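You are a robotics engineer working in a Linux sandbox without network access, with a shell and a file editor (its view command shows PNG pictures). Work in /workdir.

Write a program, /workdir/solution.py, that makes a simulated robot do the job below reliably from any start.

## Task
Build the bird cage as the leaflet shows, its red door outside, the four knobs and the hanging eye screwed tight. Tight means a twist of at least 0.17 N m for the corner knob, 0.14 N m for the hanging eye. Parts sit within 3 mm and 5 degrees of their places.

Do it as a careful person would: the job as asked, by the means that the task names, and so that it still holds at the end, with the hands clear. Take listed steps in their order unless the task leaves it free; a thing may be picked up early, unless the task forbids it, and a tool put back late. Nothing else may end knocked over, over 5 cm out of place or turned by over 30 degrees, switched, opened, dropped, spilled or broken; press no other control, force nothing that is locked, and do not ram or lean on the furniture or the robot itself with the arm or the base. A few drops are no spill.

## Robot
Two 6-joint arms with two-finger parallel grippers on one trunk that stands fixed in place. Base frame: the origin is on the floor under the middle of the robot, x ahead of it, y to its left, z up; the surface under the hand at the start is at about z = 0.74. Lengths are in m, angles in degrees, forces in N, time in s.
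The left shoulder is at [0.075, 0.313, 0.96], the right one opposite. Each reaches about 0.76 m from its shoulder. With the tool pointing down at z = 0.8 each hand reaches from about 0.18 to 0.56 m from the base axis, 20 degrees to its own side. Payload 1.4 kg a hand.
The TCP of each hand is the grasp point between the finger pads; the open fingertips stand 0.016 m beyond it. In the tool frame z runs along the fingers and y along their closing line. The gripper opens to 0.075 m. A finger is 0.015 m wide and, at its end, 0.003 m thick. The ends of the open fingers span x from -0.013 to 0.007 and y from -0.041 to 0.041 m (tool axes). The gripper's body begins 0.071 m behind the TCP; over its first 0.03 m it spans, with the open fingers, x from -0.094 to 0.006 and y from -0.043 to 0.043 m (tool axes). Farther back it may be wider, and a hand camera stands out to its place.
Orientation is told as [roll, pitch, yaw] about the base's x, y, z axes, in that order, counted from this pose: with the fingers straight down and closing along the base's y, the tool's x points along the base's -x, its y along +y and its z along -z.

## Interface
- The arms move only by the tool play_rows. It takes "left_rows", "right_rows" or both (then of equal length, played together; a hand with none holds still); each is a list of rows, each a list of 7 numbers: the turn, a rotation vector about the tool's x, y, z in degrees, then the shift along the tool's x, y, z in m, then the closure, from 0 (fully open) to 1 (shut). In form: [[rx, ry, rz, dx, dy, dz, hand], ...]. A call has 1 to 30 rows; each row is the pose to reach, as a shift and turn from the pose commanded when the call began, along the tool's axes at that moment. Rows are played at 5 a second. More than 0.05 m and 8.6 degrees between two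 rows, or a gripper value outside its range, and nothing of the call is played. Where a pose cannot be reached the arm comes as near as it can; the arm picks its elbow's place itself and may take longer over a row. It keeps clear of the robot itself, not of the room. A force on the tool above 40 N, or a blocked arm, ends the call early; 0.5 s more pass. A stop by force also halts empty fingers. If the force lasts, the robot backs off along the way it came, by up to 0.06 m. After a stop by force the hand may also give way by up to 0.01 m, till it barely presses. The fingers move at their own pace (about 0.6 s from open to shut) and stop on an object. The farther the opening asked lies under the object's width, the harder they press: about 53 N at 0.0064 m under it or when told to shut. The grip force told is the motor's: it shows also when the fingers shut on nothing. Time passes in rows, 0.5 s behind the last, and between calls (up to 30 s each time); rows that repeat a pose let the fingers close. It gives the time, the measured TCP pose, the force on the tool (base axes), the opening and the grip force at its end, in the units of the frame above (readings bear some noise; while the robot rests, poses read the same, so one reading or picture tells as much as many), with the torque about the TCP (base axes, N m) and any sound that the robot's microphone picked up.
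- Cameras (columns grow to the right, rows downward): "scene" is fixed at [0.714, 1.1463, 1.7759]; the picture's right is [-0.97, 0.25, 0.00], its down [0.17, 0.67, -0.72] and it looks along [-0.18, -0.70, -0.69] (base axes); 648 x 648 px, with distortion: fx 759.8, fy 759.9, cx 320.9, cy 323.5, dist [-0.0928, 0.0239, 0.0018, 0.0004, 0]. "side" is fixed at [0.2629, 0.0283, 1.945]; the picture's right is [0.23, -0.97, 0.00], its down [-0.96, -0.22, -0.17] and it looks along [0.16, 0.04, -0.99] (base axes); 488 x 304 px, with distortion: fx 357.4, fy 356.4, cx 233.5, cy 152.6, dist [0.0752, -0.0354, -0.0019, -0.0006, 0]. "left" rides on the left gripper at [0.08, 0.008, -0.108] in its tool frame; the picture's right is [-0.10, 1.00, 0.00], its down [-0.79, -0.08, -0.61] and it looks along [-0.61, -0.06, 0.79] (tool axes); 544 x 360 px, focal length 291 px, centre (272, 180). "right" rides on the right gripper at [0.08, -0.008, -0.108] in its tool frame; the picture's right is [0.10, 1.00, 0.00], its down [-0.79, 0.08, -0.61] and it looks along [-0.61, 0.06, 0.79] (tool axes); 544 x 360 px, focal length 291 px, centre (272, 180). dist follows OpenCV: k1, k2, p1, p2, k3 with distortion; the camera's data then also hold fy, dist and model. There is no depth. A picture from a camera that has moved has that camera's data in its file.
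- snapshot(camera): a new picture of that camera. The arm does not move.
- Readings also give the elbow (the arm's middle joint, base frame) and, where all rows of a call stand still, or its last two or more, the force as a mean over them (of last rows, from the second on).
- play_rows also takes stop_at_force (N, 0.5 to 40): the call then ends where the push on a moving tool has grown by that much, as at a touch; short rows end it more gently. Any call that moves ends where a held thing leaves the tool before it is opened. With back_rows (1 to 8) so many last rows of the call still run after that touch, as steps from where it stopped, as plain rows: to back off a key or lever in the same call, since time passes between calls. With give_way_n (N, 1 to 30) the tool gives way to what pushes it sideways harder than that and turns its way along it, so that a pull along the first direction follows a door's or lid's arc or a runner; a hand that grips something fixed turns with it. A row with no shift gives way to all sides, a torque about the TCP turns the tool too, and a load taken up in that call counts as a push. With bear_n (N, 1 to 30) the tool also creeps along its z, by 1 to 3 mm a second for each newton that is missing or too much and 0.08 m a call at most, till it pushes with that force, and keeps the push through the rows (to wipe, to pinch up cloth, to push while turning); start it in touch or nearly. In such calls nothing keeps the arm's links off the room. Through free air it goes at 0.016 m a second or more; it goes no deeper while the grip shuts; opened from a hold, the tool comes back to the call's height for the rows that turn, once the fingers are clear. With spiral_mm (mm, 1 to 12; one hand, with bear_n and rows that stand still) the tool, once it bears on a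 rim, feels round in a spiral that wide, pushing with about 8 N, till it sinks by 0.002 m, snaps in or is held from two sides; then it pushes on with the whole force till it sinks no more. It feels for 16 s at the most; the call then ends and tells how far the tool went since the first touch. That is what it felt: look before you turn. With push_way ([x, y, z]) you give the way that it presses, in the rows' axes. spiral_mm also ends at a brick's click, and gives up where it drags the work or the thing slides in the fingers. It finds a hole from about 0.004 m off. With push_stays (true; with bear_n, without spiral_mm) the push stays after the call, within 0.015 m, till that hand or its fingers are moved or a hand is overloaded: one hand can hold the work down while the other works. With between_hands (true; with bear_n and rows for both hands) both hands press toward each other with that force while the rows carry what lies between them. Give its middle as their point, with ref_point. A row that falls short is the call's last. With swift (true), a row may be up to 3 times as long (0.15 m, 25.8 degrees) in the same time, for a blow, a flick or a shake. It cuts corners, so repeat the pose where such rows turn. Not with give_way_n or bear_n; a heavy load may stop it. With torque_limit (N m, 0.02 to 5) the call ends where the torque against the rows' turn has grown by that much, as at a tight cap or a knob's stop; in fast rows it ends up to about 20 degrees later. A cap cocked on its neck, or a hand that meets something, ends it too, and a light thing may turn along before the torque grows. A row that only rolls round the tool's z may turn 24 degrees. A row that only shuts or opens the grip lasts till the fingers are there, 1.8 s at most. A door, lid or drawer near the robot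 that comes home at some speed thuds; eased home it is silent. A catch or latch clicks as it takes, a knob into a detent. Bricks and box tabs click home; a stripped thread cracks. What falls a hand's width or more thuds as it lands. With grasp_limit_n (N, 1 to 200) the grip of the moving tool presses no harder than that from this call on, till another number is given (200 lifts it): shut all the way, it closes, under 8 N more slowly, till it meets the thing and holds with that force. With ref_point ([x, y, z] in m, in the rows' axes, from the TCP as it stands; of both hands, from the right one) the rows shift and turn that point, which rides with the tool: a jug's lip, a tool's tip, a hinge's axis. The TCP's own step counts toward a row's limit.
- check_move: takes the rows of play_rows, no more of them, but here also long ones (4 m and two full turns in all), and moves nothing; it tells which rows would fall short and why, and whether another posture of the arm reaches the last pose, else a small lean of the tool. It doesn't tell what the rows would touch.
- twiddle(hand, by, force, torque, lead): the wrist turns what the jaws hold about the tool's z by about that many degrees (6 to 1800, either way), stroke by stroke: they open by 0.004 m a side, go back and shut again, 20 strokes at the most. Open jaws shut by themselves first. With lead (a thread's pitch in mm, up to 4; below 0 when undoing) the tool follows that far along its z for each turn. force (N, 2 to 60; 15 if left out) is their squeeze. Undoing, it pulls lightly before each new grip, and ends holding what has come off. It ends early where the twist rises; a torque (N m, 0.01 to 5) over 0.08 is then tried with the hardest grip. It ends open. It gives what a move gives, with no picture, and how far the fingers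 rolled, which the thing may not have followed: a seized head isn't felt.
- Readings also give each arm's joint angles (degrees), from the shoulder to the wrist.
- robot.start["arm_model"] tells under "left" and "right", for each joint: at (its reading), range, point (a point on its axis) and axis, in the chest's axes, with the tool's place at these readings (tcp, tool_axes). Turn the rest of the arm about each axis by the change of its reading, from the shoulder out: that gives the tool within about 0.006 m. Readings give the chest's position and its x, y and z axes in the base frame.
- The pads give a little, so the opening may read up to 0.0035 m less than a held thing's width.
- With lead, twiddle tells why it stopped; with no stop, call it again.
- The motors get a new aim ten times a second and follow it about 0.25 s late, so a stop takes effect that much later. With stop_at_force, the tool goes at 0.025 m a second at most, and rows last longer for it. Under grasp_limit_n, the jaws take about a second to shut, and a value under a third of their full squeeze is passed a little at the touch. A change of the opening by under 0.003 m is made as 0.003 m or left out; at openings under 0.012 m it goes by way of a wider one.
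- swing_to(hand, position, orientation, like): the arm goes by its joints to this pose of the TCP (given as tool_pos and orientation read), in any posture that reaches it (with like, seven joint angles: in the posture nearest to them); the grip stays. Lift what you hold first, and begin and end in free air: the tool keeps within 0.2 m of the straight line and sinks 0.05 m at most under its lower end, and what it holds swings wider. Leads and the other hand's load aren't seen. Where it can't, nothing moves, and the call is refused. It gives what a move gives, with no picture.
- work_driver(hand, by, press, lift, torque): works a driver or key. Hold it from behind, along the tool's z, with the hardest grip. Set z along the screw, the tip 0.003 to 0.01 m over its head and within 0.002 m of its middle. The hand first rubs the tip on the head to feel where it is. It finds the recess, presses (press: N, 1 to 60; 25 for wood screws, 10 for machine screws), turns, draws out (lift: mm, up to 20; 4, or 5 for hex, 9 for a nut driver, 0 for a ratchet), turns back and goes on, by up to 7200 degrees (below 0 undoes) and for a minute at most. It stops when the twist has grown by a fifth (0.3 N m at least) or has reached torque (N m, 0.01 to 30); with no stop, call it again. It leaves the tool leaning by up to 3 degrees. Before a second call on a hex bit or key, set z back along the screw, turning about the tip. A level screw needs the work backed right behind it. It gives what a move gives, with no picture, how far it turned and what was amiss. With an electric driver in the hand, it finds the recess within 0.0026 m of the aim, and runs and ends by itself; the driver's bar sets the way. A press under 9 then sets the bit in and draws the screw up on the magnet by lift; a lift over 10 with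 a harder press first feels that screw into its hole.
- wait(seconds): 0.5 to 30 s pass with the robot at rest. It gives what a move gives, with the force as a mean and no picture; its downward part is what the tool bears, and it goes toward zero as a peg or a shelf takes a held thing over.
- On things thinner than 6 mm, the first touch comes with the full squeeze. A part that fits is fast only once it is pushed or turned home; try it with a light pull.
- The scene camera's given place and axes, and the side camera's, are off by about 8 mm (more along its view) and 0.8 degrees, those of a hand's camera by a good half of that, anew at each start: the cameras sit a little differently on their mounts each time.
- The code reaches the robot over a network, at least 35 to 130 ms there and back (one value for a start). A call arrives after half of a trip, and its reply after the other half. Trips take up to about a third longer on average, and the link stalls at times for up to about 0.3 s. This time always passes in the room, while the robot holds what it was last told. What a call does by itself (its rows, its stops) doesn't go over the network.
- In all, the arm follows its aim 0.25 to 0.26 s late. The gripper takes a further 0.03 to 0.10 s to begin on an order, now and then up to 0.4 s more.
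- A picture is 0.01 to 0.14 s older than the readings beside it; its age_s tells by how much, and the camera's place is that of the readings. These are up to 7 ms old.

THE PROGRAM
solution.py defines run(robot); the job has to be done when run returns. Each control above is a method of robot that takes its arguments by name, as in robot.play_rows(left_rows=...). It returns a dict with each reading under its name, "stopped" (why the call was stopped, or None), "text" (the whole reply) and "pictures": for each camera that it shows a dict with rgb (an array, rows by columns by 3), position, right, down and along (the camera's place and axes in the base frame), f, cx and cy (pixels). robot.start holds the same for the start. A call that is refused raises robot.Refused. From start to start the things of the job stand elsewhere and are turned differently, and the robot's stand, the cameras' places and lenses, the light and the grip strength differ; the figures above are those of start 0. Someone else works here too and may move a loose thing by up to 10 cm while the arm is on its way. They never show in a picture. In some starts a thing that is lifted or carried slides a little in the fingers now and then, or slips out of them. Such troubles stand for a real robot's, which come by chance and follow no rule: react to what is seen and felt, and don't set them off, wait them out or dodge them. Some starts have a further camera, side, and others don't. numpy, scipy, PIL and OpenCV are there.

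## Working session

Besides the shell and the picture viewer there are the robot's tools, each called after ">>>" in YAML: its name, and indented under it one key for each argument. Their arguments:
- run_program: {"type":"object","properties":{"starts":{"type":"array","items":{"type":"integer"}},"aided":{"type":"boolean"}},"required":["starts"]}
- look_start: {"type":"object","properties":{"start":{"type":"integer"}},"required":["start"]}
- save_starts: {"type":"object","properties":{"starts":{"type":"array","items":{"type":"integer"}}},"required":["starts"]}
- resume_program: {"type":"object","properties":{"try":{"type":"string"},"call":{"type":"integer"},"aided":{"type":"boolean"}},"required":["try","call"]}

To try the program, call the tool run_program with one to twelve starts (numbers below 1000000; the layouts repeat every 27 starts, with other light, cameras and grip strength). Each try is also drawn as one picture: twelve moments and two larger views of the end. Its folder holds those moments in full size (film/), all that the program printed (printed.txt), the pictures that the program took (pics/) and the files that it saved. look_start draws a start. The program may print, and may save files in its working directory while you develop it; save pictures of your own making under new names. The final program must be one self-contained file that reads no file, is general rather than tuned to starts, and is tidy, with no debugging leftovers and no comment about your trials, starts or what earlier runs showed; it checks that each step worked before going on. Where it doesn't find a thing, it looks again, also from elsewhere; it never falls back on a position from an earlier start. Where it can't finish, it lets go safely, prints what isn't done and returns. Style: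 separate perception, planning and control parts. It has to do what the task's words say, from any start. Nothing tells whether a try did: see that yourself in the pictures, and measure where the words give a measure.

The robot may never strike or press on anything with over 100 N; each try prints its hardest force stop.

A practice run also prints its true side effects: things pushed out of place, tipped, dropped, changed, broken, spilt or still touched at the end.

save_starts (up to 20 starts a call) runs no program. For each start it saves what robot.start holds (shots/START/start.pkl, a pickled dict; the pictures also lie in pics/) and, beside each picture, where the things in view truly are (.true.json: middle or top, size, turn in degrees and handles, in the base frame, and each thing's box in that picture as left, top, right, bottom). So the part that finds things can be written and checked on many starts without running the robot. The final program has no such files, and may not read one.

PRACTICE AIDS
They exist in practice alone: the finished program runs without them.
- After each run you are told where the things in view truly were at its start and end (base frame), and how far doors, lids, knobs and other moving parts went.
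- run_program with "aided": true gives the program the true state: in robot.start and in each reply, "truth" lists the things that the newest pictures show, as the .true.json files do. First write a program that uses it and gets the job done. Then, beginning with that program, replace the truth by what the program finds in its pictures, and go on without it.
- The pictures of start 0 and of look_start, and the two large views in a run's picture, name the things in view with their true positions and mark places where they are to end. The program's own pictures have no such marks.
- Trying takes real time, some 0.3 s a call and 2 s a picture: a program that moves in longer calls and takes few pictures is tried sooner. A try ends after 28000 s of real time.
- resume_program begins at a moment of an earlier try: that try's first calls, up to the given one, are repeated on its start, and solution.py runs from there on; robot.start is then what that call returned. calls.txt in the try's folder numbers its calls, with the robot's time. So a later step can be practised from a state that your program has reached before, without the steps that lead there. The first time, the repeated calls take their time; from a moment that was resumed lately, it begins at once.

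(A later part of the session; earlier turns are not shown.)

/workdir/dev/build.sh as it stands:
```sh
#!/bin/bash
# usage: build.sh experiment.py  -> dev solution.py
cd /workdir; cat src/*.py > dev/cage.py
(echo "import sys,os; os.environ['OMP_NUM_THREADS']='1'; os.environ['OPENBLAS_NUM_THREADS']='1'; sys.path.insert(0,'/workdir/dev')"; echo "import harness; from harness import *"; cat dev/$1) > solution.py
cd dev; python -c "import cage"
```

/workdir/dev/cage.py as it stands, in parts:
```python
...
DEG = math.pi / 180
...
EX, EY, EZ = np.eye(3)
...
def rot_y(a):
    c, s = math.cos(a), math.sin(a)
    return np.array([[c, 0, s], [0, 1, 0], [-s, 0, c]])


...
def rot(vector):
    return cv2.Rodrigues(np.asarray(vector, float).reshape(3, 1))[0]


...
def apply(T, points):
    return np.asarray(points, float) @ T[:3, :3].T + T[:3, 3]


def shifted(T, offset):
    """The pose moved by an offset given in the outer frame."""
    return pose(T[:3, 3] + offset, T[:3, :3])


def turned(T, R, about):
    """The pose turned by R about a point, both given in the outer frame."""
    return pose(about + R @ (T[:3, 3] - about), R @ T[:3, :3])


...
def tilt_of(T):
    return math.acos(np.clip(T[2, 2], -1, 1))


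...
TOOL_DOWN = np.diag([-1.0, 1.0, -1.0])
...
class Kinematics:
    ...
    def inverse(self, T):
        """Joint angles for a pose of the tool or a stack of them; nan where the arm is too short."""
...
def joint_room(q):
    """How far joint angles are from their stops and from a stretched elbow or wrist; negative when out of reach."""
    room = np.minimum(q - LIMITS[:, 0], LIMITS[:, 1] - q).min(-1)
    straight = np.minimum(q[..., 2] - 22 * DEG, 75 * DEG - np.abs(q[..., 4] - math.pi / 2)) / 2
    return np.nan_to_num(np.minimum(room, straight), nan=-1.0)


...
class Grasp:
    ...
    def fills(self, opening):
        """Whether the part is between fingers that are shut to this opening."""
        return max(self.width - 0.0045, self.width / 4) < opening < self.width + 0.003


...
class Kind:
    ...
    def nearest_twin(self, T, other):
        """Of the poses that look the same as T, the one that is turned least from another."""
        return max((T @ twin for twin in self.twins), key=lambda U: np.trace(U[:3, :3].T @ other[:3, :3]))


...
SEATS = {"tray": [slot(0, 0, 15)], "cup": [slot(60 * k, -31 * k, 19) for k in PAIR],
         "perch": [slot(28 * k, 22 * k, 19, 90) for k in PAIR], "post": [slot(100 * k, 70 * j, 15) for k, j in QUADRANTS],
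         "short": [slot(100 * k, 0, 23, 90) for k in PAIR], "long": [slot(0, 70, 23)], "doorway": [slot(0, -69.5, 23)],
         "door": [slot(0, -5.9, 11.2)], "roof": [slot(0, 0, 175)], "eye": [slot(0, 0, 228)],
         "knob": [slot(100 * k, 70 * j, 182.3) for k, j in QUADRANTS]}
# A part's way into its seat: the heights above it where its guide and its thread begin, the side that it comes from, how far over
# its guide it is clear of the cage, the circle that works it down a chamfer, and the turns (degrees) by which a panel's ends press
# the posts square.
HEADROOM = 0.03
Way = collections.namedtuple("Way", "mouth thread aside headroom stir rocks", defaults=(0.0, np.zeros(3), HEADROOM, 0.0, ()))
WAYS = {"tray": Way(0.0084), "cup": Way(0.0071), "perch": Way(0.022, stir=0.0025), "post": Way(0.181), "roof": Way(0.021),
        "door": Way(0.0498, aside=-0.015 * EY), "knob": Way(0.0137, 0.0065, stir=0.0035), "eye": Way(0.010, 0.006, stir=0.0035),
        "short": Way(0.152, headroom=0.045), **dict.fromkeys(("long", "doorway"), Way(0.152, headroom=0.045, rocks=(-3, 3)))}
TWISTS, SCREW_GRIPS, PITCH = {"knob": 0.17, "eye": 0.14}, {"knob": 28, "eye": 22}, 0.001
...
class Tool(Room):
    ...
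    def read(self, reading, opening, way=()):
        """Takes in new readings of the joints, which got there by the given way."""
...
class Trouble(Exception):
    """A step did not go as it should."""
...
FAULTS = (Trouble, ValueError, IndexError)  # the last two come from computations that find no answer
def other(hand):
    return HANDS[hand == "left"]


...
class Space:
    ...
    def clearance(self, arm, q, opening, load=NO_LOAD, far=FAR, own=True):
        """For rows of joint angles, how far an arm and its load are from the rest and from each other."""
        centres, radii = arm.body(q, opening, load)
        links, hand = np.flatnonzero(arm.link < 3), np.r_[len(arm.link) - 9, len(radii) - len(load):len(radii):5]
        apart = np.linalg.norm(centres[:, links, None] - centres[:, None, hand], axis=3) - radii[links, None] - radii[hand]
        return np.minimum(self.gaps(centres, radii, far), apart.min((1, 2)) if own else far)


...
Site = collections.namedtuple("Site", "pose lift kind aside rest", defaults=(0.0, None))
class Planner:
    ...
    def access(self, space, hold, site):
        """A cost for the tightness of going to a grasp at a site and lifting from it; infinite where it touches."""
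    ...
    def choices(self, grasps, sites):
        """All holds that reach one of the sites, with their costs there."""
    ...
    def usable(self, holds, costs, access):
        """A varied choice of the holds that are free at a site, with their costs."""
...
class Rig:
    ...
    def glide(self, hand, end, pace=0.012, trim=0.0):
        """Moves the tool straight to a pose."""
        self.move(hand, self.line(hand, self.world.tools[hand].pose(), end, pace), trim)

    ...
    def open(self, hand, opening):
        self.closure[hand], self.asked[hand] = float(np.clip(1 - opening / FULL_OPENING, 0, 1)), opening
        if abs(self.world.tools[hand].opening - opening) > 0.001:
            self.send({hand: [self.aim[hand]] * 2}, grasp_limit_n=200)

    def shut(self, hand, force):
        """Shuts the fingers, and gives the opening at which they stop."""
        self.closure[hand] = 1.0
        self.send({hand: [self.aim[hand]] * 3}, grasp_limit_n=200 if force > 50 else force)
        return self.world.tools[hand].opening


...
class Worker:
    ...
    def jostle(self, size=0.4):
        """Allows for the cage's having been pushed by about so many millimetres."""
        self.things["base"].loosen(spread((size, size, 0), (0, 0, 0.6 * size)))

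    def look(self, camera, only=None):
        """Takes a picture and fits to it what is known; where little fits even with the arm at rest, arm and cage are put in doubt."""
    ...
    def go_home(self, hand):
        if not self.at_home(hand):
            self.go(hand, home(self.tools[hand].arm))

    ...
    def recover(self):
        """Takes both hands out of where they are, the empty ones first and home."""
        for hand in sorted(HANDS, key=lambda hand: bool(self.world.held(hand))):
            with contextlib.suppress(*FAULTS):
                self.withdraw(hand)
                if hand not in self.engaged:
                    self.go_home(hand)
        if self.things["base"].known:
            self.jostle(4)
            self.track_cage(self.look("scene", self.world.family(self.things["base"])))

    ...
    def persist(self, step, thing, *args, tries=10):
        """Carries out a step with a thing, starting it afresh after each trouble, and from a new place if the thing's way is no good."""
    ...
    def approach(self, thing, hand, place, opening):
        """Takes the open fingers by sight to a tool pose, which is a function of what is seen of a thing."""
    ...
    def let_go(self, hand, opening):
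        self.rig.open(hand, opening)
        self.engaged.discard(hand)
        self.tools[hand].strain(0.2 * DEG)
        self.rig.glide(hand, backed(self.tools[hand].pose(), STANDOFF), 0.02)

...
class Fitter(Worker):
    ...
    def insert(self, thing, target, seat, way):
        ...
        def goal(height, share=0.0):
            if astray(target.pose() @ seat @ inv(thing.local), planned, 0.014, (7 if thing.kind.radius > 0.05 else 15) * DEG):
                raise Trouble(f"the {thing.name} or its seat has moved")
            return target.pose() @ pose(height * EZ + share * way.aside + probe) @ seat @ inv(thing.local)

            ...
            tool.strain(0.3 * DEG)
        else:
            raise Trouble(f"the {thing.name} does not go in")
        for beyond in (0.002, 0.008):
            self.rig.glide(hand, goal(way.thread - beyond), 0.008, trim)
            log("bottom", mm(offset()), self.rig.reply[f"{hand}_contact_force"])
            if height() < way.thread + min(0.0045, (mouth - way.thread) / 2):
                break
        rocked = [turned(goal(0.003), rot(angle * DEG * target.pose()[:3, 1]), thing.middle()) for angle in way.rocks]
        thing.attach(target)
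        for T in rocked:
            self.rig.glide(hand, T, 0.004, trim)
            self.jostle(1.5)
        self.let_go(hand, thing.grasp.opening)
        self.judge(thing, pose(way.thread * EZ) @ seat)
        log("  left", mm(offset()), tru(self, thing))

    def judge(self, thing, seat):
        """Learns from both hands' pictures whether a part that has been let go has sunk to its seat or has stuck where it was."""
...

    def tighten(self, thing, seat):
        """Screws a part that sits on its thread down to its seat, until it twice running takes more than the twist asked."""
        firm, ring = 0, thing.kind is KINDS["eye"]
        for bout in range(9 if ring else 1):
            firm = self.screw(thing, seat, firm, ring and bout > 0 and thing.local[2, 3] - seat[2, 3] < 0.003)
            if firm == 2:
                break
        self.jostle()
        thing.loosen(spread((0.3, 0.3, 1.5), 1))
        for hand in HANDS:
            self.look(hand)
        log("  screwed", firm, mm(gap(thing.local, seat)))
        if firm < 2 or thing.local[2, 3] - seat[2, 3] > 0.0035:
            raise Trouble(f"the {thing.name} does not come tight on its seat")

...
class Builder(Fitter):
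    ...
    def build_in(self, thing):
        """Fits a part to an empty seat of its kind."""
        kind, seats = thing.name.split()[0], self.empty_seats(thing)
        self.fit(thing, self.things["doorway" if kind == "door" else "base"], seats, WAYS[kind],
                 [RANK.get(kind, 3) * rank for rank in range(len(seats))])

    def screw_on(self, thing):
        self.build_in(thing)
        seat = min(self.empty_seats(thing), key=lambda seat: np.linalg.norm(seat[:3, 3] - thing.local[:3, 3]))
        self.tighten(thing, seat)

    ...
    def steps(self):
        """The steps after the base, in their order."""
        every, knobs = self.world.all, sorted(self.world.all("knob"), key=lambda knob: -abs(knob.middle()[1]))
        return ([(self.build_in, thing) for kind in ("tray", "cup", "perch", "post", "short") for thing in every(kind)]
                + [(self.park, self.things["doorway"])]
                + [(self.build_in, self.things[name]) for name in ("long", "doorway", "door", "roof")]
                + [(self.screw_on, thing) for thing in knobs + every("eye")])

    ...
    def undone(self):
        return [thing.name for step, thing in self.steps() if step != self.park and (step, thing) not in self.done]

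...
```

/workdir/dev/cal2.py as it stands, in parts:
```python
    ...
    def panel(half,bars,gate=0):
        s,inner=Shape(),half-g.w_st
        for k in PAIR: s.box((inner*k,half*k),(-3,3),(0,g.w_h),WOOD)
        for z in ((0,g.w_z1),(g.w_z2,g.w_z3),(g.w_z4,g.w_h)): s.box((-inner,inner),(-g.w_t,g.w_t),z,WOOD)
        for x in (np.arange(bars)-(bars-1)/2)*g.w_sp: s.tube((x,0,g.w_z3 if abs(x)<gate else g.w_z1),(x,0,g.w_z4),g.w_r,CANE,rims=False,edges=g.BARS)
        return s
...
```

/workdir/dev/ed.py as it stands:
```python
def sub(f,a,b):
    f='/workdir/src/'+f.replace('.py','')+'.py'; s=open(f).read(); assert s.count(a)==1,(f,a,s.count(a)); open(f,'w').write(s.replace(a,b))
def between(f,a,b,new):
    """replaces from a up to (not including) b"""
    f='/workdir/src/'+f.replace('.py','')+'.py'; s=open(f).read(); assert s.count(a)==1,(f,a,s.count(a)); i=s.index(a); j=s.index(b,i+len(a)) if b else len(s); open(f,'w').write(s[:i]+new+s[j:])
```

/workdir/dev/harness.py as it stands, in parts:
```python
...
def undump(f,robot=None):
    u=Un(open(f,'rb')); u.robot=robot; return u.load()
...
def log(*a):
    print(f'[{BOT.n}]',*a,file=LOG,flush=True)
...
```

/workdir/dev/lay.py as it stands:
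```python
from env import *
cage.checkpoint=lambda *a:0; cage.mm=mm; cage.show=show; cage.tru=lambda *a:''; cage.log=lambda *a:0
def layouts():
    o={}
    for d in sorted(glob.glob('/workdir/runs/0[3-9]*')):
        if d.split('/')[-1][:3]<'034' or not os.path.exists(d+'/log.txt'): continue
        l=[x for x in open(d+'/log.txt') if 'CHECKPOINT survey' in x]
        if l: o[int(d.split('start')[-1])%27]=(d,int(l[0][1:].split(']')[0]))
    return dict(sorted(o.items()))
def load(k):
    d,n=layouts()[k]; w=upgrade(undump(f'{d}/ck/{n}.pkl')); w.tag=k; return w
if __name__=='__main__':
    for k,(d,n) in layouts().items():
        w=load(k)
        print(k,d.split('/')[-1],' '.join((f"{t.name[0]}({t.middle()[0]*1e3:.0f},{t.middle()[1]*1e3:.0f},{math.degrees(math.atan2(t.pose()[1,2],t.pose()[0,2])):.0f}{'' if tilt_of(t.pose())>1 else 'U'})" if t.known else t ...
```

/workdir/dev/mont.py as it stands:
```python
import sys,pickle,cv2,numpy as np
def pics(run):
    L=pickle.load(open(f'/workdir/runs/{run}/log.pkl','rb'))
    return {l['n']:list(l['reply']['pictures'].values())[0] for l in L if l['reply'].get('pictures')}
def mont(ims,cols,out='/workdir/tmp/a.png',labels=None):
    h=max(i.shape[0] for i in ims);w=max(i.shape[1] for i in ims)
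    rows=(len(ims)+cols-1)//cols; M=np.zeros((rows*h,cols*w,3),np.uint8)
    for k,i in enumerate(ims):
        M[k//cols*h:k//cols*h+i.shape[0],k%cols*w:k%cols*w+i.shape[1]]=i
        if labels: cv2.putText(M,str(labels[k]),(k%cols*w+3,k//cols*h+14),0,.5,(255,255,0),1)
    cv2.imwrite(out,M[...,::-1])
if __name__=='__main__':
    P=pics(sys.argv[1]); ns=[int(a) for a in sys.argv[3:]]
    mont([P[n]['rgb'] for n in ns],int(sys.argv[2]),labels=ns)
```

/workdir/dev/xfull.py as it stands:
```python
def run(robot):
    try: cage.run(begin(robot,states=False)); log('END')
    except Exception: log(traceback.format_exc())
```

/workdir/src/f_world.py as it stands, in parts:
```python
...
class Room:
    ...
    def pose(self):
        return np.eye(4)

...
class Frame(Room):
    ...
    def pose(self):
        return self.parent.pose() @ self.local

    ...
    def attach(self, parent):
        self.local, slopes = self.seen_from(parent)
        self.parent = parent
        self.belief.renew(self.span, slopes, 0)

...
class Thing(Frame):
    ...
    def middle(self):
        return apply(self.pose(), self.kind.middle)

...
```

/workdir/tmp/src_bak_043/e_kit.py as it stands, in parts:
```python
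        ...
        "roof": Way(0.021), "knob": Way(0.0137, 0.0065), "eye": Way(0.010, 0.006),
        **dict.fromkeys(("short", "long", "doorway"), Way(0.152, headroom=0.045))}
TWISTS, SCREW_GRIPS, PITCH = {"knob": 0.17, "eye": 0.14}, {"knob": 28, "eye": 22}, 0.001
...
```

```bash
cd /workdir; grep -n "    def \|^class \|^def " src/h_plan.py; awk '/def holds/,/def route/' src/h_plan.py | head -120
```

```text
11:class Trouble(Exception):
15:class NoWay(Trouble):
19:class Barred(Trouble):
26:def other(hand):
30:def travel(a, b):
34:def carried(kind, T):
39:def lowest(poses, balls):
44:def backed(tool, distance):
48:def astray(T, planned, distance, angle):
53:def line(start, end, count):
58:def slid(kind, T, point, shift):
67:class Space:
70:    def __init__(self, placed, centres=np.zeros((0, 3)), radii=np.zeros(0)):
75:    def gaps(self, centres, radii, far=FAR):
89:    def clearance(self, arm, q, opening, load=NO_LOAD, far=FAR, own=True):
101:class Planner:
104:    def __init__(self, world):
108:    def space(self, without=(), arm=None, poses=None):
125:    def load(self, hand):
129:    def effort(self, hand, q):
135:    def path(self, hand, goal):
142:        def free_share(a, b):
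159:    def waypoints(self, hand, ends, count):
171:    def site(self, thing, T, least=0.03, aside=0.0):
177:    def reach(self, hand, grasps, sites):
191:    def access(self, space, hold, site):
204:    def passing(self, space, giver, taker, site):
213:    def choices(self, grasps, sites):
223:    def table(self, holds, sites):
231:    def staleness(self, thing, holds):
236:    def route(self, thing, goals, liking=0.0, makeshifts=None, most=math.inf):
260:    def usable(self, holds, costs, access):
273:    def relay(self, thing, space, entries, goals, liking, access):
320:    def carriage(self, thing, goals):
338:    def bearers(self, hand, thing, way):
354:    def low_poses(self, thing, scatter, opening, slopes, least_pitch=0.0, rounds=25):
373:    def rough_grasps(self, thing):
393:    def scoops(self, thing):
412:    def shoves(self, thing):
428:    def shove(self, thing):
447:    def hands_apart(self, holds):
459:    def resting_sites(self, thing, rests, count=400):
476:    def tipped(self, thing, site, lean, height=0.0):
483:    def leaning(self, thing, site):
488:    def in_reach(self, thing, T):
495:    def air_sites(self, thing, space, count=700):
506:    def strokes(self, thing, T, yaw=None):
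532:    def views(self, hand, target, distances, space, count=1500, wanted=80):
550:def soft_least(first, second):
557:def joined(ends, samples, free_share):
561:    def grow(tree, target):
574:def straightened(way, free_share):
589:def shortest(costs, start, end):
```

```bash
cd /workdir; sed -n 104,134p src/h_plan.py; sed -n 171,272p src/h_plan.py; sed -n 506,531p src/h_plan.py; grep -n "^def turned" -A5 src/a_geom.py
```

```text
    def __init__(self, world):
        self.world, self.rng, self.surveyed, self.reserved = world, np.random.default_rng(2), False, []
        self.tried = collections.defaultdict(list)

    def space(self, without=(), arm=None, poses=None):
        """All that is known but some things, and with one of the arms, as it stands or at given joint angles."""
        holders = (self.world.room, self.world.tools.get(arm))
        placed = [(thing.kind.shape, thing.pose()) for thing in self.world.solids()
                  if thing.line()[-1].parent in holders and not any(one in without for one in thing.line())]
        placed.append((STAND, np.eye(4)))
        if self.world.things["table"].known:
            placed.append((SURROUNDS, self.world.things["table"].pose()))
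        if not self.surveyed:
            placed.append((UNSEEN, np.eye(4)))
        if arm is None:
            return Space(placed)
        tool = self.world.tools[arm]
        centres, radii = tool.arm.body(tool.joints() if poses is None else poses, tool.opening)
        radii = 1.15 * radii + np.pad(LINK_ROOM[tool.arm.link], (0, len(radii) - len(tool.arm.link)))
        return Space(placed, centres.reshape(-1, 3), np.tile(radii, len(centres)))

    def load(self, hand):
        thing = self.world.held(hand)
        return carried(thing.kind, thing.local) if thing else NO_LOAD

    def effort(self, hand, q):
        """A cost that grows toward the joints' limits and is infinite beyond them."""
        room = joint_room(q - self.world.tools[hand].errors[0]) / DEG
        stretch = np.maximum(q[..., 1] - 25 * DEG, 0) / (50 * DEG)
        return np.where(room > 3, 1.5 * np.exp(-(np.maximum(room, 3) - 3) / 5) + stretch, np.inf)

    def site(self, thing, T, least=0.03, aside=0.0):
        """A site at the pose T, with the lift that frees the part from what stands round it."""
        balls, lifts = carried(thing.kind, T), np.arange(least, 0.24, 0.01)
        gaps = self.space([thing]).gaps(balls[:, :3] + aside + lifts[:, None, None] * EZ, balls[:, 3], 0.018)
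        return Site(T, lifts[np.argmax(gaps - (0.02 if len(balls) > BULKY else 0.12) * lifts)], "seat", aside)

    def reach(self, hand, grasps, sites):
        """The cost of each grasp at each site, as far as the joints and the table allow it."""
        arm = self.world.tools[hand].arm
        tools = np.array([site.pose for site in sites]) @ np.array([grasp.tool for grasp in grasps])[:, None]
        lifts = np.broadcast_to([site.lift for site in sites], tools.shape[:2])
        balls = np.vstack([arm.balls[arm.link == 6], arm.finger[:2]])
        cost = np.where(lowest(tools, balls) > TABLE_Z, 0.0, np.inf)
        for back, up in ((0, 0), (0, 1), (STANDOFF, 0)):
            open_ = np.isfinite(cost)
            poses = backed(tools[open_], back)
            poses[:, 2, 3] += up * lifts[open_]
            cost[open_] = np.maximum(cost[open_], self.effort(hand, arm.inverse(poses)))
        return cost

    def access(self, space, hold, site):
        """A cost for the tightness of going to a grasp at a site and lifting from it; infinite where it touches."""
        arm, grasp = self.world.tools[hold.hand].arm, hold.grasp
        tool = site.pose @ grasp.tool
        key = hold.hand, grasp.opening, site.lift, tuple(np.rint(tool[:3] * ((40, 40, 40, 700),)).ravel())
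        if key not in space.tried:
            near = space.clearance(arm, arm.inverse(line(tool, backed(tool, STANDOFF), 4)), grasp.opening, far=0.015).min()
            if near > 0.002 and site.lift:
                q = arm.inverse(line(tool, shifted(tool, site.lift * EZ), int(site.lift / 0.025) + 2))
                near = min(near, space.clearance(arm, q, grasp.width, far=0.015).min())
            space.tried[key] = 1.5 * math.exp(-(near - 0.002) / 0.004) if near > 0.002 else math.inf
        return space.tried[key]

    def passing(self, space, giver, taker, site):
        """Whether one hand can take a part from the other at a site."""
        for mover, still in ((taker, giver), (giver, taker)):
            arm = self.world.tools[still.hand].arm
            centres, radii = arm.body(arm.inverse(site.pose @ still.grasp.tool), still.grasp.width)
            if self.access(Space(space.placed, centres[0], radii * 1.1 + 0.002), mover, site) == math.inf:
                return False
        return True

    def choices(self, grasps, sites):
        """All holds that reach one of the sites, with their costs there."""
        holds, costs = [], []
        for hand in HANDS:
            cost = self.reach(hand, grasps, sites) + np.array([grasp.cost for grasp in grasps])[:, None]
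            chosen = np.flatnonzero(np.isfinite(cost).any(1))
            holds += [Hold(hand, grasps[i]) for i in chosen]
            costs.append(cost[chosen])
        return holds, np.vstack(costs)

    def table(self, holds, sites):
        """The cost of each hold at each site."""
        cost = np.empty((len(holds), len(sites)))
        for hand in {hold.hand for hold in holds} if sites else ():
            rows = [i for i, hold in enumerate(holds) if hold.hand == hand]
            cost[rows] = self.reach(hand, [holds[i].grasp for i in rows], sites)
        return cost

    def staleness(self, thing, holds):
        """A cost for each hold that is like one with which the thing was to be picked up before."""
        return np.array([[sum(2.5 * math.exp(-np.sum(((hold.grasp.tool - old.grasp.tool)[:3] * (1, 1, 1, 30)) ** 2))
                              for old in self.tried[thing] if old.hand == hold.hand)] for hold in holds]).reshape(-1, 1)

    def route(self, thing, goals, liking=0.0, makeshifts=None, most=math.inf):
        """The legs of the cheapest way for a thing to one of the goal sites, each a hold and the site it leads to.

        With makeshifts, a function that makes grasps for a thing as it lies, the way has a single leg."""
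        space, start, held = self.space([thing]), self.site(thing, thing.pose()), isinstance(thing.parent, Tool)
        access = functools.cache(lambda hold, k: self.access(space, hold, goals[k] if k >= 0 else start) if k >= 0 or not held else 0)
        firsts, first_costs = ([self.world.hold(thing)], np.zeros((1, 1))) if held else self.choices(
            makeshifts(thing) if makeshifts else thing.kind.grasps, [start])
        first_costs += self.staleness(thing, firsts)
        totals, best = first_costs + self.table(firsts, goals) + liking, (most, None)
        for i, k in zip(*np.unravel_index(np.argsort(totals, axis=None), totals.shape)):
            if totals[i, k] >= best[0] - 0.2 or len(space.tried) > 4000:
                break
            if access(firsts[i], -1) < math.inf and totals[i, k] + access(firsts[i], -1) + access(firsts[i], k) < best[0]:
                best = totals[i, k] + access(firsts[i], -1) + access(firsts[i], k), [(firsts[i], goals[k])]
        if best[0] > 6 and not makeshifts:
            entries = self.usable(firsts, first_costs, lambda hold, k: access(hold, -1))
            best = min(best, self.relay(thing, space, entries, goals, liking, access), key=lambda option: option[0])
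        log("route", thing.name, round(best[0], 1), show(best[1]))
        if best[1] is None:
            raise NoWay(f"there is no way to bring the {thing.name} to its place")
        self.tried[thing] += [] if held else [best[1][0][0]]
        return best[1]

    def usable(self, holds, costs, access):
        """A varied choice of the holds that are free at a site, with their costs."""
        found, tries = {}, collections.Counter()
        order = np.argsort(costs + self.rng.uniform(0, 2.5, costs.shape), axis=None)
        for i, k in zip(*np.unravel_index(order[:np.isfinite(costs).sum()], costs.shape)):
            hold = holds[i]
            if hold not in found and tries[hold.hand] < 500:
                tries[hold.hand] += 1
                if access(hold, k) < math.inf:
                    found[hold] = costs[i, k] + access(hold, k)
                    tries[hold.hand] += 9
        return found

    def strokes(self, thing, T, yaw=None):
        """The best hold for screwing a part that sits at the pose T, the turn about its axis to begin at, and the turn to make.

        With a yaw, the stroke begins there or half a turn from there, and may be short."""
        space, options, step = self.space([thing]), [], 10 * DEG
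        angles = (yaw or 0.0) - np.arange(36) * step
        sites = [Site(T @ pose(R=rot_z(angle)), 0.0, "seat") for angle in angles]
        grasps = [Grasp(shifted(grasp.tool, 0.002 * EZ), grasp.hold, grasp.opening, 0.0) for grasp in thing.kind.grasps
                  if grasp.hold is thing.kind.pinches[0] and grasp.tool[2, 2] < -0.2 and grasp.tool[:3, 1] @ grasp.across > 0
                  and grasp.opening == grasp.width + grasp.hold[5][0]]
        choices = list(itertools.product(range(36), thing.kind.swings) if yaw is None else itertools.product((0, 18), range(20, 91, 10)))
        for hand in HANDS:
            arm = self.world.tools[hand].arm
            for grasp, costs in zip(grasps, self.reach(hand, grasps, sites)):
                near = np.flatnonzero(costs < 2)
                if len(near):
                    gaps = space.clearance(arm, arm.inverse(np.array([sites[k].pose @ grasp.tool for k in near])), grasp.opening)
                    costs[near] += np.where(gaps > 0.0015, np.exp(-gaps / 0.002), np.inf)
                for first, count in choices:
                    worst = costs[(first + np.arange(count // 10 + 1)) % 36].max()
                    if worst < 2:
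                        options.append((worst + 200 / count + grasp.tool[2, 2], Hold(hand, grasp), angles[first], count * DEG))
        if not options:
            raise Trouble(f"no hand can turn the {thing.name}")
        return min(options, key=lambda option: option[0])[1:]

88:def turned(T, R, about):
89-    """The pose turned by R about a point, both given in the outer frame."""
90-    return pose(about + R @ (T[:3, 3] - about), R @ T[:3, :3])
91-
92-
93-def nudge(T, d):
```

```bash
cd /workdir/runs; awk -F'[][]' '$2>=1225' 053_start284/log.txt | grep -vE "^    see|STOPPED" | cut -c1-150 | tail -42; echo; awk -F'[][]' '$2>=1380' 053_start285/log.txt | grep -vE "^    see|STOPPED" | grep -E "stroke|extra|screwed|POSTS|MOVED" | cut -c1-120 | tail -22
```

```text
[1284]  stroke 0 4.1 0 0.2 1 [2.5 -3.6 2.6 | -0.3 -0.7 0.0] [-0.8, 0.5, 0.6]
[1285] MOVED base [407.  49. 839.] -148.0 0 from estimate 16
[1285] MOVED tray [406.  50. 769.] 33.0 0 from estimate 17
[1285] MOVED short [491. 103. 839.] 122.0 0 from estimate 46
[1285] MOVED short [322.  -5. 839.] 123.0 0 from estimate 68
[1285] MOVED doorway [366. 112. 840.] -148.0 0 from estimate 55
[1285] MOVED long [445. -11. 839.] -148.0 0 from estimate 29
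[1285] MOVED door [360. 122. 809.] -148.0 1 from estimate 62
[1285] MOVED post [455. 162. 836.] 122.0 0 from estimate 70
[1285] MOVED post [285.  55. 836.] -147.0 0 from estimate 84
[1285] MOVED post [530.  43. 835.] 126.0 0 from estimate 53
[1285] MOVED post [360. -64. 835.] -148.0 0 from estimate 70
[1285] MOVED perch [394.  16. 799.] 122.0 0 from estimate 27
[1285] MOVED cup [474.  56. 774.] 37.0 0 from estimate 23
[1285] MOVED perch [418.  83. 799.] 123.0 0 from estimate 26
[1285] MOVED cup [339.  44. 775.] -57.0 0 from estimate 53
[1285] MOVED roof [407.  49. 947.] -148.0 0 from estimate 16
[1285] POSTS [0, 4, 1, 0] -148.0
[1285]    extra 0.64
[1288]    poor False 10 0.17
[1290]    poor True 10 0.17
[1290]    retry 10 leaflet 1.65 1.76
[1290] strokes left 60 51.13739005854262 40.0
[1292]    poor False 9 0.15
[1294]    poor True 9 0.16
[1294]    retry 9 leaflet 1.41 1.32
[1296]    poor False 8 0.16
[1298]    poor True 8 0.13
[1298]    retry 8 leaflet 1.05 1.22
[1300]  stroke 0 3.6 -1 0.09 2 [4.6 0.3 0.1 | 0.1 -0.8 0.0] [0.3, -0.9, 0.4]
[1303]    poor False 8 0.11
[1305]    poor True 8 0.12
[1305]    retry 8 leaflet 0.98 1.26
[1306]    poor False 7 0.16
[1308]    poor True 7 0.16
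[1308]    retry 7 leaflet 1.14 1.13
[1309]    poor False 13 0.13
[1311]    poor True 13 0.13
[1311]    retry 13 leaflet 1.7 2.44
[1311]   screwed 2 [-1.5 1.2 0.3 | 0.1 1.2 37.7]
[1311] CHECKPOINT eye 3614s 3848r 488c 1170M 247m
[1312] END

[1454] MOVED doorway [358.  66. 838.] -141.0 0 from estimate 56
[1454] MOVED long [451. -47. 838.] -141.0 0 from estimate 23
[1454] MOVED door [350.  74. 808.] -141.0 2 from estimate 62
[1454] MOVED post [440. 126. 835.] -141.0 0 from estimate 79
[1454] MOVED post [284.  -1. 835.] 129.0 0 from estimate 74
[1454] MOVED post [528.  17. 835.] 134.0 0 from estimate 62
[1454] MOVED post [ 372. -110.  835.] 125.0 0 from estimate 56
[1454] MOVED cup [471.  23. 774.] -169.0 0 from estimate 36
[1454] MOVED perch [413.  44. 798.] 129.0 0 from estimate 34
[1454] MOVED cup [339.  -5. 774.] -135.0 0 from estimate 43
[1454] MOVED roof [406.   8. 946.] 39.0 0 from estimate 16
[1454]  stroke 16 13.8 89 0.87 1 [9.2 8.7 -0.3 | 1.6 -0.2 -0.0] [-7.4, 2.4, -1.6]
[1455]    extra 0.73
[1460] strokes right 45 -151.06433618606712 90.0
[1472] MOVED short [326. -54. 838.] 129.0 0 from estimate 56
[1472]  stroke 0 0.0 45 0.07 0 [-0.2 -2.7 -1.8 | -0.8 0.7 0.0] [2.1, -0.4, 2.1]
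[1477] strokes left 45 -297.4171608985611 50.0
[1488]  stroke 0 4.0 -1 0.16 1 [0.9 4.1 1.5 | -0.8 0.7 -0.0] [0.1, -2.0, 1.2]
[1489]    extra 0.62
[1494] strokes left 45 47.32385477344597 50.0
[1504]  stroke 0 4.3 2 0.15 2 [1.8 -1.0 1.7 | 0.4 -1.0 0.0] [-0.1, -0.5, 1.3]
[1513]   screwed 2 [-1.7 3.1 0.7 | 0.8 0.3 42.3]
```

```bash
cd /workdir/runs; awk -F'[][]' '$2>=195 && $2<=400' 053_start285/log.txt | grep -E "route|down|TROUBLE|seen|bottom|MOVED" | cut -c1-110 | awk '!/seen/ || prev ~ /down/ {print} {prev=$0}' | head -60; awk -F'[][]' '$2>=225 && $2<=240' 053_start285/log.txt | grep ERR | cut -c1-120
```

```text
[202] route tray 2.2 l[28,22,19]p45>seat
[203] MOVED base [394.  -5. 838.] 70.0 0 from estimate 2
[223] down [2.5 2.2 7.6 | 0.7 -0.6 -0.3]
[225]   seen [3.2 2.1 7.7 | 0.3 -0.7 -0.4]
[228] down [1.8 2.7 7.2 | 0.8 -0.5 0.2]
[230]   seen [2.4 2.2 7.3 | 0.1 -0.9 -0.2]
[233] down [1.0 1.7 7.4 | 0.8 -0.1 0.4]
[235]   seen [1.5 1.3 7.3 | 0.1 -0.2 0.4]
[240] down [1.0 1.2 7.8 | 0.2 0.2 0.3]
[242]   seen [1.3 0.6 8.4 | -0.3 -0.2 0.1]
[245] down [-2.0 3.2 8.6 | 0.9 0.6 0.3]
[247]   seen [-1.4 2.0 9.5 | 0.8 0.3 -0.9]
[250] down [3.7 4.1 9.1 | 1.2 -0.5 0.3]
[252]   seen [4.2 3.6 9.2 | 0.7 -0.9 -0.1]
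[258] down [0.7 5.3 7.2 | 1.2 -0.1 0.2]
[260]   seen [1.1 4.5 7.1 | 0.7 -0.2 0.5]
[263] down [-1.8 1.4 8.5 | 0.8 0.8 0.2]
[267]   seen [-1.5 0.3 9.3 | 0.7 0.8 -0.4]
[270] down [5.1 6.3 8.9 | 1.2 -0.5 0.0]
[272]   seen [5.7 6.3 9.1 | 0.4 -1.1 -0.3]
[272] TROUBLE the tray does not go in 
[276] route tray 3.1 l[28,22,19]p49>seat
[285] down [3.0 3.3 8.9 | 1.2 -0.3 0.0]
[287]   seen [4.0 2.7 9.1 | 0.6 -0.8 -0.9]
[290] down [0.6 3.3 7.6 | 1.1 -0.0 0.1]
[292]   seen [0.8 3.5 7.5 | 1.0 -0.1 0.1]
[295] down [1.6 0.4 8.3 | 0.4 -0.5 0.3]
[297]   seen [2.4 0.1 8.2 | 0.0 -0.8 -0.3]
[303] down [0.6 3.0 7.4 | 1.0 -0.1 0.1]
[305]   seen [0.5 2.5 6.7 | 0.4 0.4 0.5]
[308] down [-3.2 1.9 9.5 | 1.1 0.6 0.3]
[312]   seen [-1.9 1.4 10.7 | 1.6 0.1 -0.2]
[315] down [3.3 2.6 8.4 | 1.1 -0.5 -0.0]
[317]   seen [3.8 2.5 8.1 | 0.4 -0.4 -0.6]
[322] down [0.3 4.5 6.8 | 0.9 0.1 0.3]
[324]   seen [0.2 6.2 7.6 | 1.0 -0.4 0.2]
[327] down [-1.4 2.2 6.9 | 1.2 0.2 0.3]
[329]   seen [0.2 1.3 7.6 | 0.6 -0.3 -1.3]
[332] down [2.7 4.6 8.5 | 1.5 -0.3 0.4]
[334]   seen [3.7 3.6 9.1 | 0.5 -1.1 -1.3]
[334] TROUBLE the tray does not go in 
[338] route tray 7.4 l[28,22,19]p53>table l[28,22,19]p45>seat
[364] down [2.4 4.7 9.2 | 1.3 -0.8 0.4]
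[366]   seen [3.9 4.0 9.6 | 1.4 -0.9 0.6]
[369] down [0.2 -0.7 2.0 | 0.0 -0.1 -0.2]
[371]   seen [0.3 -0.6 2.2 | 0.2 -0.0 -0.2]
[372] bottom [0.6 1.1 1.8 | 0.5 -0.1 -0.1] [-1.1, 1.1, 2.7]
[378] route cup 1 1.5 r[0,0,21]p30>seat
[225]     left 0.4 ERR [-0.2  2.   0.7] tilt e0.7 t1 yaw e-0.4 t0 true [ 3.2  0.1 35. ]
[227]     right 0.49 ERR [-0.6  1.8  1. ] tilt e0.3 t0 yaw e-0.3 t0 true [ 1.6 -1.5 45. ]
[229]     right 0.44 ERR [ 0.7  1.5 -0.4] tilt e0.3 t1 yaw e-0.2 t0 true [ 1.9  0.7 35. ]
[230]     left 0.38 ERR [0.3 1.5 0.3] tilt e0.9 t1 yaw e-0.2 t0 true [ 1.9  0.7 35. ]
[232]     right 0.31 ERR [0.4 0.3 0.3] tilt e0.3 t0 yaw e-0.4 t-1 true [ 1.  -2.8 44. ]
[234]     right 0.41 ERR [-0.7  0.2 -0.5] tilt e1.2 t1 yaw e0.5 t-1 true [ 1.9  0.7 35. ]
[235]     left 0.29 ERR [-0.4  0.5  0.3] tilt e0.2 t1 yaw e0.4 t-1 true [ 1.9  0.7 35. ]
[238]     right 0.36 ERR [0.4 1.2 0.2] tilt e0.4 t1 yaw e0.1 t-1 true [ 0.3 -0.9 45. ]
[239]     left 0.26 ERR [0.3 1.3 0.4] tilt e0.4 t1 yaw e0.1 t-1 true [ 0.3 -0.9 45. ]
```

```bash
cd /workdir/dev; cp -r ../src ../tmp/src_bak_053; cat > /tmp/e1.py <<'EOF'
from ed import *
sub('k_fit','''        rocked = [turned(goal(0.003), rot(angle * DEG * target.pose()[:3, 1]), thing.middle()) for angle in way.rocks]
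        thing.attach(target)
        for T in rocked:
            self.rig.glide(hand, T, 0.004, trim)
            self.jostle(1.5)
''','''        thing.attach(target)
''')
sub('k_fit','''    def tighten(self, thing, seat):''','''    def rock(self, panel, seat):
        """Takes a panel that stands in its seat by the top rail, and rocks it so that its ends press the posts square."""
        base, (hand, grasp) = self.things["base"], self.planner.rail_hold(panel)
        log("rail", hand, grasp.centre * 1000, round(tilt_of(grasp.tool @ pose(R=TOOL_DOWN)) / DEG))
        self.go_home(other(hand))
        trim = self.approach(panel, hand, lambda: base.pose() @ seat @ grasp.tool, grasp.opening)
        if not grasp.fills(self.rig.shut(hand, grasp.force)):
            raise Trouble(f"the {hand} hand missed the {panel.name}")
        for angle in (-3 * DEG, 3 * DEG):
            rocked = turned(shifted(seat, 0.003 * EZ), rot_y(angle), apply(seat, panel.kind.middle))
            self.rig.glide(hand, base.pose() @ rocked @ grasp.tool, 0.004, trim)
            self.jostle(1.5)
        self.let_go(hand, grasp.opening)
        self.judge(panel, seat)

    def tighten(self, thing, seat):''')
sub('h_plan','''    def strokes(self, thing, T, yaw=None):''','''    def rail_hold(self, panel):
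        """The best hold on the top rail of a panel that stands in its seat."""
        space, site = self.space([panel]), Site(panel.pose(), 0.01, "seat")
        holds, costs = self.choices([grasp for grasp in panel.kind.grasps if grasp.centre[2] > 0.14], [site])
        found = self.usable(holds, costs, lambda hold, _: self.access(space, hold, site))
        if not found:
            raise Trouble(f"no hand can take the {panel.name} by its rail")
        return min(found, key=found.get)

    def strokes(self, thing, T, yaw=None):''')
sub('e_kit','''# A part's way into its seat: the heights above it where its guide and its thread begin, the side that it comes from, how far over
# its guide it is clear of the cage, the circle that works it down a chamfer, and the turns (degrees) by which a panel's ends press
# the posts square.
''','''# A part's way into its seat: the heights above it where its guide and its thread begin, the side that it comes from, how far over
# its guide it is clear of the cage, and the circle that works it down a chamfer.
''')
sub('e_kit','''"mouth thread aside headroom stir rocks", defaults=(0.0, np.zeros(3), HEADROOM, 0.0, ()))''','''"mouth thread aside headroom stir", defaults=(0.0, np.zeros(3), HEADROOM, 0.0))''')
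sub('e_kit','''        "short": Way(0.152, headroom=0.045), **dict.fromkeys(("long", "doorway"), Way(0.152, headroom=0.045, rocks=(-3, 3)))}''','''        **dict.fromkeys(("short", "long", "doorway"), Way(0.152, headroom=0.045))}''')
sub('l_job','''    def screw_on(self, thing):''','''    def square_posts(self, panel):
        """Squares the posts beside a long panel, which it may have turned on their rods as it went in."""
        self.build_in(panel)
        self.rock(panel, panel.kind.nearest_twin(SEATS[panel.name][0], panel.local))

    def screw_on(self, thing):''')
sub('l_job','''                + [(self.build_in, self.things[name]) for name in ("long", "doorway", "door", "roof")]
''','''                + [(step, self.things[name]) for step in (self.build_in, self.square_posts) for name in ("long", "doorway")]
                + [(self.build_in, self.things[name]) for name in ("door", "roof")]
''')
EOF
PYTHONPATH=.:$PYTHONPATH python /tmp/e1.py; ./build.sh xfull.py; cat env.py | head -30; for s in 280 281 291; do grep -E "CHECKPOINT doorway" ../runs/053_start$s/log.txt | tail -1; done; grep -n "def lose" -A12 ../src/f_world.py
```

```text
import os
os.environ['OMP_NUM_THREADS']='1';os.environ['OPENBLAS_NUM_THREADS']='1'
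import glob,pickle,json,time,sys
_s=''.join(open(f).read() for f in sorted(glob.glob('/workdir/src/*.py')))
if open('/workdir/dev/cage.py').read()!=_s: open(f'/tmp/c{os.getpid()}','w').write(_s); os.system(f'cp /tmp/c{os.getpid()} /workdir/dev/c{os.getpid()}; mv /workdir/dev/c{os.getpid()} /workdir/dev/cage.py')
import cage,harness
from harness import *
np.set_printoptions(precision=2,suppress=True,linewidth=200)
from mont import mont
def start_of(n): return pickle.load(open(f'/workdir/shots/{n}/start.pkl','rb'))
def reading_of(d,h):
    T=pose(d[h+'_tool_pos'],Rotation.from_euler('xyz',d[h+'_orientation'],degrees=True).as_matrix()@TOOL_DOWN)
    return Kinematics(h).inverse(T)
def world_of(d):
    w=World()
    for h in HANDS: w.tools[h].read(reading_of(d,h),d[h+'_opening']); w.tools[h].lash[:]=0
    return w
def truth(start):
    T={}
    for f in glob.glob(f'/workdir/shots/{start}/pics/*.true.json'):
        for t in json.load(open(f))['things']: T[(t['name'],tuple(t['centre']))]=t
    nm={'cage base':'base','cage floor insert':'tray','short cage panel':'short','long cage panel':'long','doorway cage panel':'doorway','corner post':'post','perch':'perch','seed cup':'cup','cage roof':'roof','cage door':'door'}
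    return [(nm[t['name']],t) for t in T.values()]
def ideal(rack=(.63,.33)):
    w=World()
    def put(n,T,par=None): t=w.things[n]; t.reset(par or w.room,T,ON_TABLE); t.known=True; return t
    r=put('rack',flat_pose(*rack,0)); put('table',pose((.0055,-.264,0)),r); put('leaflet',flat_pose(rack[0]+.13,rack[1]-.31,0))
    for n,T in SLOTS.items(): put(n,T,r)
    for t in w.tools.values(): t.arm.foot[:3,:3]=np.eye(3)
    w.put=put; P=Planner(w); P.surveyed=True
[688] CHECKPOINT doorway 1565s 1768r 220c 377M 266m
[694] CHECKPOINT doorway 1693s 2001r 325c 415M 238m
[683] CHECKPOINT doorway 1664s 2045r 354c 350M 278m
203:    def lose(self, thing):
204-        thing.known, thing.stands = False, not isinstance(thing.parent, Tool) and (thing.known or thing.stands)
205-        thing.attach(self.room)
206-
207-    def family(self, thing):
208-        """A thing and the parts that are fitted to it."""
209-        return [thing] + [one for one in self.things.values() if one.known and thing in one.line()[1:]]
210-
211-    def assembly(self, thing):
212-        """What a thing looks like with the parts that are fitted to it."""
213-        family, shape = self.family(thing), Shape()
214-        for one in family:
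215-            shape.include(one.kind.shape, inv(thing.pose()) @ one.pose())
```

```bash
cd /workdir/dev; cat > /tmp/e2.py <<'EOF'
from ed import *
sub('k_fit','''        self.let_go(hand, grasp.opening)
        self.judge(panel, seat)
''','''        self.let_go(hand, grasp.opening)
        self.look(hand)
''')
sub('l_job','''        self.build_in(panel)
        self.rock(panel, panel.kind.nearest_twin(SEATS[panel.name][0], panel.local))
''','''        with contextlib.suppress(*FAULTS):
            self.persist(self.rock, panel, panel.kind.nearest_twin(SEATS[panel.name][0], panel.local), tries=3)
''')
sub('l_job','''if step != self.park and (step, thing) not in self.done]''','''if step in (self.build_in, self.screw_on) and (step, thing) not in self.done]''')
EOF
PYTHONPATH=.:$PYTHONPATH python /tmp/e2.py; ./build.sh xfull.py
cat > t_rail.py <<'EOF'
from env import *
import re
cage.log=lambda *a:None; cage.mm=mm; cage.show=lambda *a:''
for d in sorted(glob.glob('/workdir/runs/053_*'))+sorted(glob.glob('/workdir/runs/047_*')):
    n=re.findall(r'\[(\d+)\] CHECKPOINT doorway',open(d+'/log.txt').read())[-1]
    w=undump(f'{d}/ck/{n}.pkl'); out=[]
    for name in('long','doorway'):
        t=time.time(); p=w.things[name]; h,g=w.planner.rail_hold(p); seat=p.kind.nearest_twin(SEATS[name][0],p.local); b=w.things['base'].pose()
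        arm=w.tools[h].arm; sp=w.planner.space([p])
        Ts=[b@turned(shifted(seat,.003*EZ),rot_y(a*DEG),apply(seat,p.kind.middle))@g.tool for a in(-3,0,3)]
        q=arm.inverse(np.array(Ts)); z=g.tool[:3,2]
        out.append(f"{name} {h} x{g.centre[0]*1e3:.0f} d{(g.centre-g.tool[:3,3])@z*1e3:.0f} o{g.opening*1e3:.0f} p{math.degrees(math.atan2(z[0],-z[2])):.0f} room {joint_room(q).min()/DEG:.0f} clr {sp.clearance(arm,q,g.opening).min()*1e3:.0f} {time.time()-t:.1f}s")
    print(d[-12:],' | '.join(out))
EOF
python t_rail.py
```

```text
053_start280 long right x0 d5 o30 p-45 room 20 clr 24 0.6s | doorway right x0 d5 o30 p-45 room 25 clr 24 0.7s
053_start281 long right x0 d5 o30 p-45 room 21 clr 24 0.1s | doorway right x0 d5 o30 p-30 room 30 clr 33 0.2s
053_start282 long right x0 d5 o30 p-45 room 23 clr 24 0.2s | doorway right x0 d5 o30 p-30 room 32 clr 33 0.2s
053_start284 long right x0 d5 o30 p-45 room 22 clr 24 0.2s | doorway right x0 d5 o30 p-30 room 31 clr 33 0.2s
053_start285 long right x0 d5 o30 p-45 room 22 clr 24 0.1s | doorway right x0 d5 o30 p-30 room 31 clr 33 0.2s
053_start286 long right x0 d5 o30 p-45 room 21 clr 24 0.1s | doorway right x0 d5 o30 p-45 room 26 clr 24 0.2s
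053_start288 long right x0 d5 o30 p-45 room 22 clr 24 0.2s | doorway right x0 d5 o30 p-30 room 31 clr 33 0.2s
053_start289 long right x0 d5 o30 p-45 room 22 clr 24 0.2s | doorway right x0 d5 o30 p-45 room 28 clr 24 0.2s
053_start290 long right x0 d5 o30 p-45 room 23 clr 24 0.1s | doorway right x0 d5 o30 p-30 room 32 clr 33 0.2s
053_start291 long right x0 d5 o30 p-45 room 21 clr 24 0.2s | doorway right x0 d5 o30 p-30 room 30 clr 33 0.2s
053_start292 long right x0 d5 o30 p-45 room 19 clr 24 0.1s | doorway right x0 d5 o30 p-30 room 29 clr 33 0.2s
053_start293 long right x0 d5 o30 p-45 room 22 clr 24 0.1s | doorway right x0 d5 o30 p-30 room 31 clr 33 0.2s
047_start270 long right x0 d5 o30 p-45 room 22 clr 24 0.2s | doorway right x0 d5 o30 p-45 room 27 clr 24 0.2s
047_start271 long right x0 d5 o30 p-45 room 22 clr 24 0.2s | doorway right x0 d5 o30 p-45 room 28 clr 24 0.2s
047_start272 long right x0 d5 o30 p-45 room 22 clr 24 0.2s | doorway right x0 d5 o30 p-30 room 31 clr 33 0.2s
047_start273 long right x0 d5 o30 p-45 room 21 clr 24 0.2s | doorway right x0 d5 o30 p-30 room 31 clr 33 0.2s
047_start274 long right x0 d5 o30 p-45 room 21 clr 24 0.2s | doorway right x0 d5 o30 p-30 room 30 clr 33 0.2s
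047_start275 long right x0 d5 o30 p-45 room 21 clr 24 0.2s | doorway right x0 d5 o30 p-30 room 30 clr 33 0.2s
047_start276 long right x0 d5 o30 p-45 room 20 clr 24 0.2s | doorway right x0 d5 o30 p-30 room 30 clr 33 0.2s
047_start277 long right x0 d5 o30 p-45 room 21 clr 24 0.3s | doorway right x0 d5 o30 p-30 room 30 clr 33 0.2s
047_start278 long right x0 d5 o30 p-45 room 21 clr 24 0.2s | doorway right x0 d5 o30 p-30 room 31 clr 33 0.2s
047_start279 long right x0 d5 o30 p-45 room 22 clr 24 0.1s | doorway right x0 d5 o30 p-30 room 31 clr 33 0.2s
047_start283 long right x0 d5 o30 p-45 room 21 clr 24 0.1s | doorway right x0 d5 o30 p-30 room 31 clr 33 0.2s
047_start287 long right x0 d5 o30 p-45 room 21 clr 24 0.2s | doorway right x0 d5 o30 p-30 room 31 clr 33 0.2s
```

```bash
cd /workdir/dev; (timeout 400 python fake.py 3 2>&1 | grep -vE "route|CHECK" | tail -15 | cut -c1-200); grep -n "FAULTS =" ../src/*.py
```

```text
  File "/workdir/dev/cage.py", line 2768, in persist
    step(thing, *args)
    ~~~~^^^^^^^^^^^^^^
  File "/workdir/dev/cage.py", line 3086, in rock
    trim = self.approach(panel, hand, lambda: base.pose() @ seat @ grasp.tool, grasp.opening)
  File "/workdir/dev/cage.py", line 2786, in approach
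    self.rig.open(hand, opening)
    ~~~~~~~~~~~~~^^^^^^^^^^^^^^^
  File "/workdir/dev/cage.py", line 2526, in open
    self.send({hand: [self.aim[hand]] * 2}, grasp_limit_n=200)
    ~~~~~~~~~^^^^^^^^^^^^^^^^^^^^^^^^^^^^^^^^^^^^^^^^^^^^^^^^^
  File "/workdir/dev/cage.py", line 2405, in send
    except self.robot.Refused as refusal:
           ^^^^^^^^^^^^^^^^^^
AttributeError: 'NoneType' object has no attribute 'Refused'
../src/h_plan.py:23:FAULTS = (Trouble, ValueError, IndexError)  # the last two come from computations that find no answer
```

```bash
cd /workdir/dev; cat fake.py | cut -c1-220
```

```text
"""plans the whole job offline from survey checkpoints: fake.py run ..."""
from lay import *
OUT=[]
cage.checkpoint=lambda *a:0; cage.mm=mm; cage.show=show; cage.tru=lambda *a:''
def lg(*a):
    if a[0]=='carriage': OUT.append(f'c{a[1]:.1f}')
    if a[0]=='shove': OUT.append('SHOVE '+' '.join(map(str,a[1:])))
    if a[0]=='scoops': OUT.append(f'scoops {a[1]}')
    if a[0]=='site': OUT.append(f'{a[1]}')
    if a[0]=='route' and (a[3].count('>')!=1 or a[2]>7) and a[3]!='NONE': OUT.append(f'{a[1]} {a[2]} {a[3]}')
cage.log=lg
class Fake(Builder):
    def rake(s,thing):
        h,shift,end=s.planner.shove(thing); thing.local=end
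    def bring(s,thing,goals,liking=0.0,**k):
        if k.get('makeshifts'): OUT.append('(rough)')
        try: legs=s.planner.route(thing,goals,liking,**k)
        except NoWay:
            s.__class__=Builder; dump((s,thing,goals,liking),f'/tmp/nr_{s.tag}_{thing.name.replace(" ","")}.pkl'); s.__class__=Fake
            raise
        def put(hand,q): t=s.tools[hand]; t.read(t.readings_at(q),.004)
        if k.get('makeshifts')==s.planner.scoops and not isinstance(thing.parent,Tool):
            h=legs[0][0]; arm=s.tools[h.hand].arm; T=thing.pose()@h.grasp.tool; put(h.hand,arm.inverse(T)); s.world.grip(thing,h); put(h.hand,arm.inverse(shifted(T,.03*EZ)))
            OUT.append(f'SCOOP {T[:3,3]*1e3} c{h.grasp.cost:.1f} at {h.grasp.centre*1e3} '+mm(gap(inv(thing.local),h.grasp.tool)))
            if astray(inv(thing.local),h.grasp.tool,.012,15*DEG): raise Trouble('squared')
            return
        if isinstance(thing.parent,Tool): h=thing.parent.hand; put(h,home(s.tools[h].arm)); OUT.append(show(legs)+f' lean {np.linalg.norm(gap(legs[0][1].pose,legs[0][1].rest)[3:])/DEG if legs[0][1].rest is not None else 
        site=legs[-1][1]; thing.reset(s.world.room,site.pose if site.rest is None else site.rest,ON_TABLE); return site
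    def insert(s,thing,target,seat,way): thing.reset(target,pose(way.thread*EZ)@seat,ON_TABLE)
    def place_base(s,base,spot):
        holds,way=s.planner.carriage(base,[spot@t for t in base.kind.twins]); base.reset(s.world.room,spot,ON_TABLE)
        OUT.append('B'+' '.join(f"{h.hand[0]}{(h.grasp.centre*100).round().astype(int)}p{math.degrees(math.acos(-h.grasp.tool[2,2])):.0f}" for h in holds)+f' up{(way[1][2,3]-way[0][2,3])*1e3:.0f}')
    def catch_up(s,t):
        if not t.known: raise Trouble('unknown '+t.name)
    def recover(s): pass
    def go_home(s,h): pass
    def seek(s,t): raise Trouble('unknown '+t.name)
    def persist(s,step,thing,*a,tries=5):
        try: Builder.persist(s,step,thing,*a,tries=tries)
        except Trouble as t:
            if tries<4: raise
            OUT.append('FAIL '+thing.name); thing.known=False
    def tighten(s,thing,seat):
        h,a,sw=s.planner.strokes(thing,s.things['base'].pose()@seat); s.sw.append(f"{h.hand[0]}{sw/DEG:.0f}"); thing.local=seat
if __name__=='__main__':
  import re
  for k in sys.argv[1:]:
    w=load(int(k)); w.__class__=Fake; w.sw=[]; OUT.clear(); t0=time.time(); w.planner.reserved=[]; w.planner.surveyed=True
    try: w.lay_out(); w.assemble()
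    except Trouble as t: OUT.append('STOP '+str(t))
    print(k,f'{time.time()-t0:.0f}s',' '.join(w.sw),'|',re.sub(r'\[-?\d+,-?\d+,-?\d+\]','',';'.join(OUT).replace('>seat','').replace("'",'').replace('knob ','k').replace('>table','>T')),flush=True)
```

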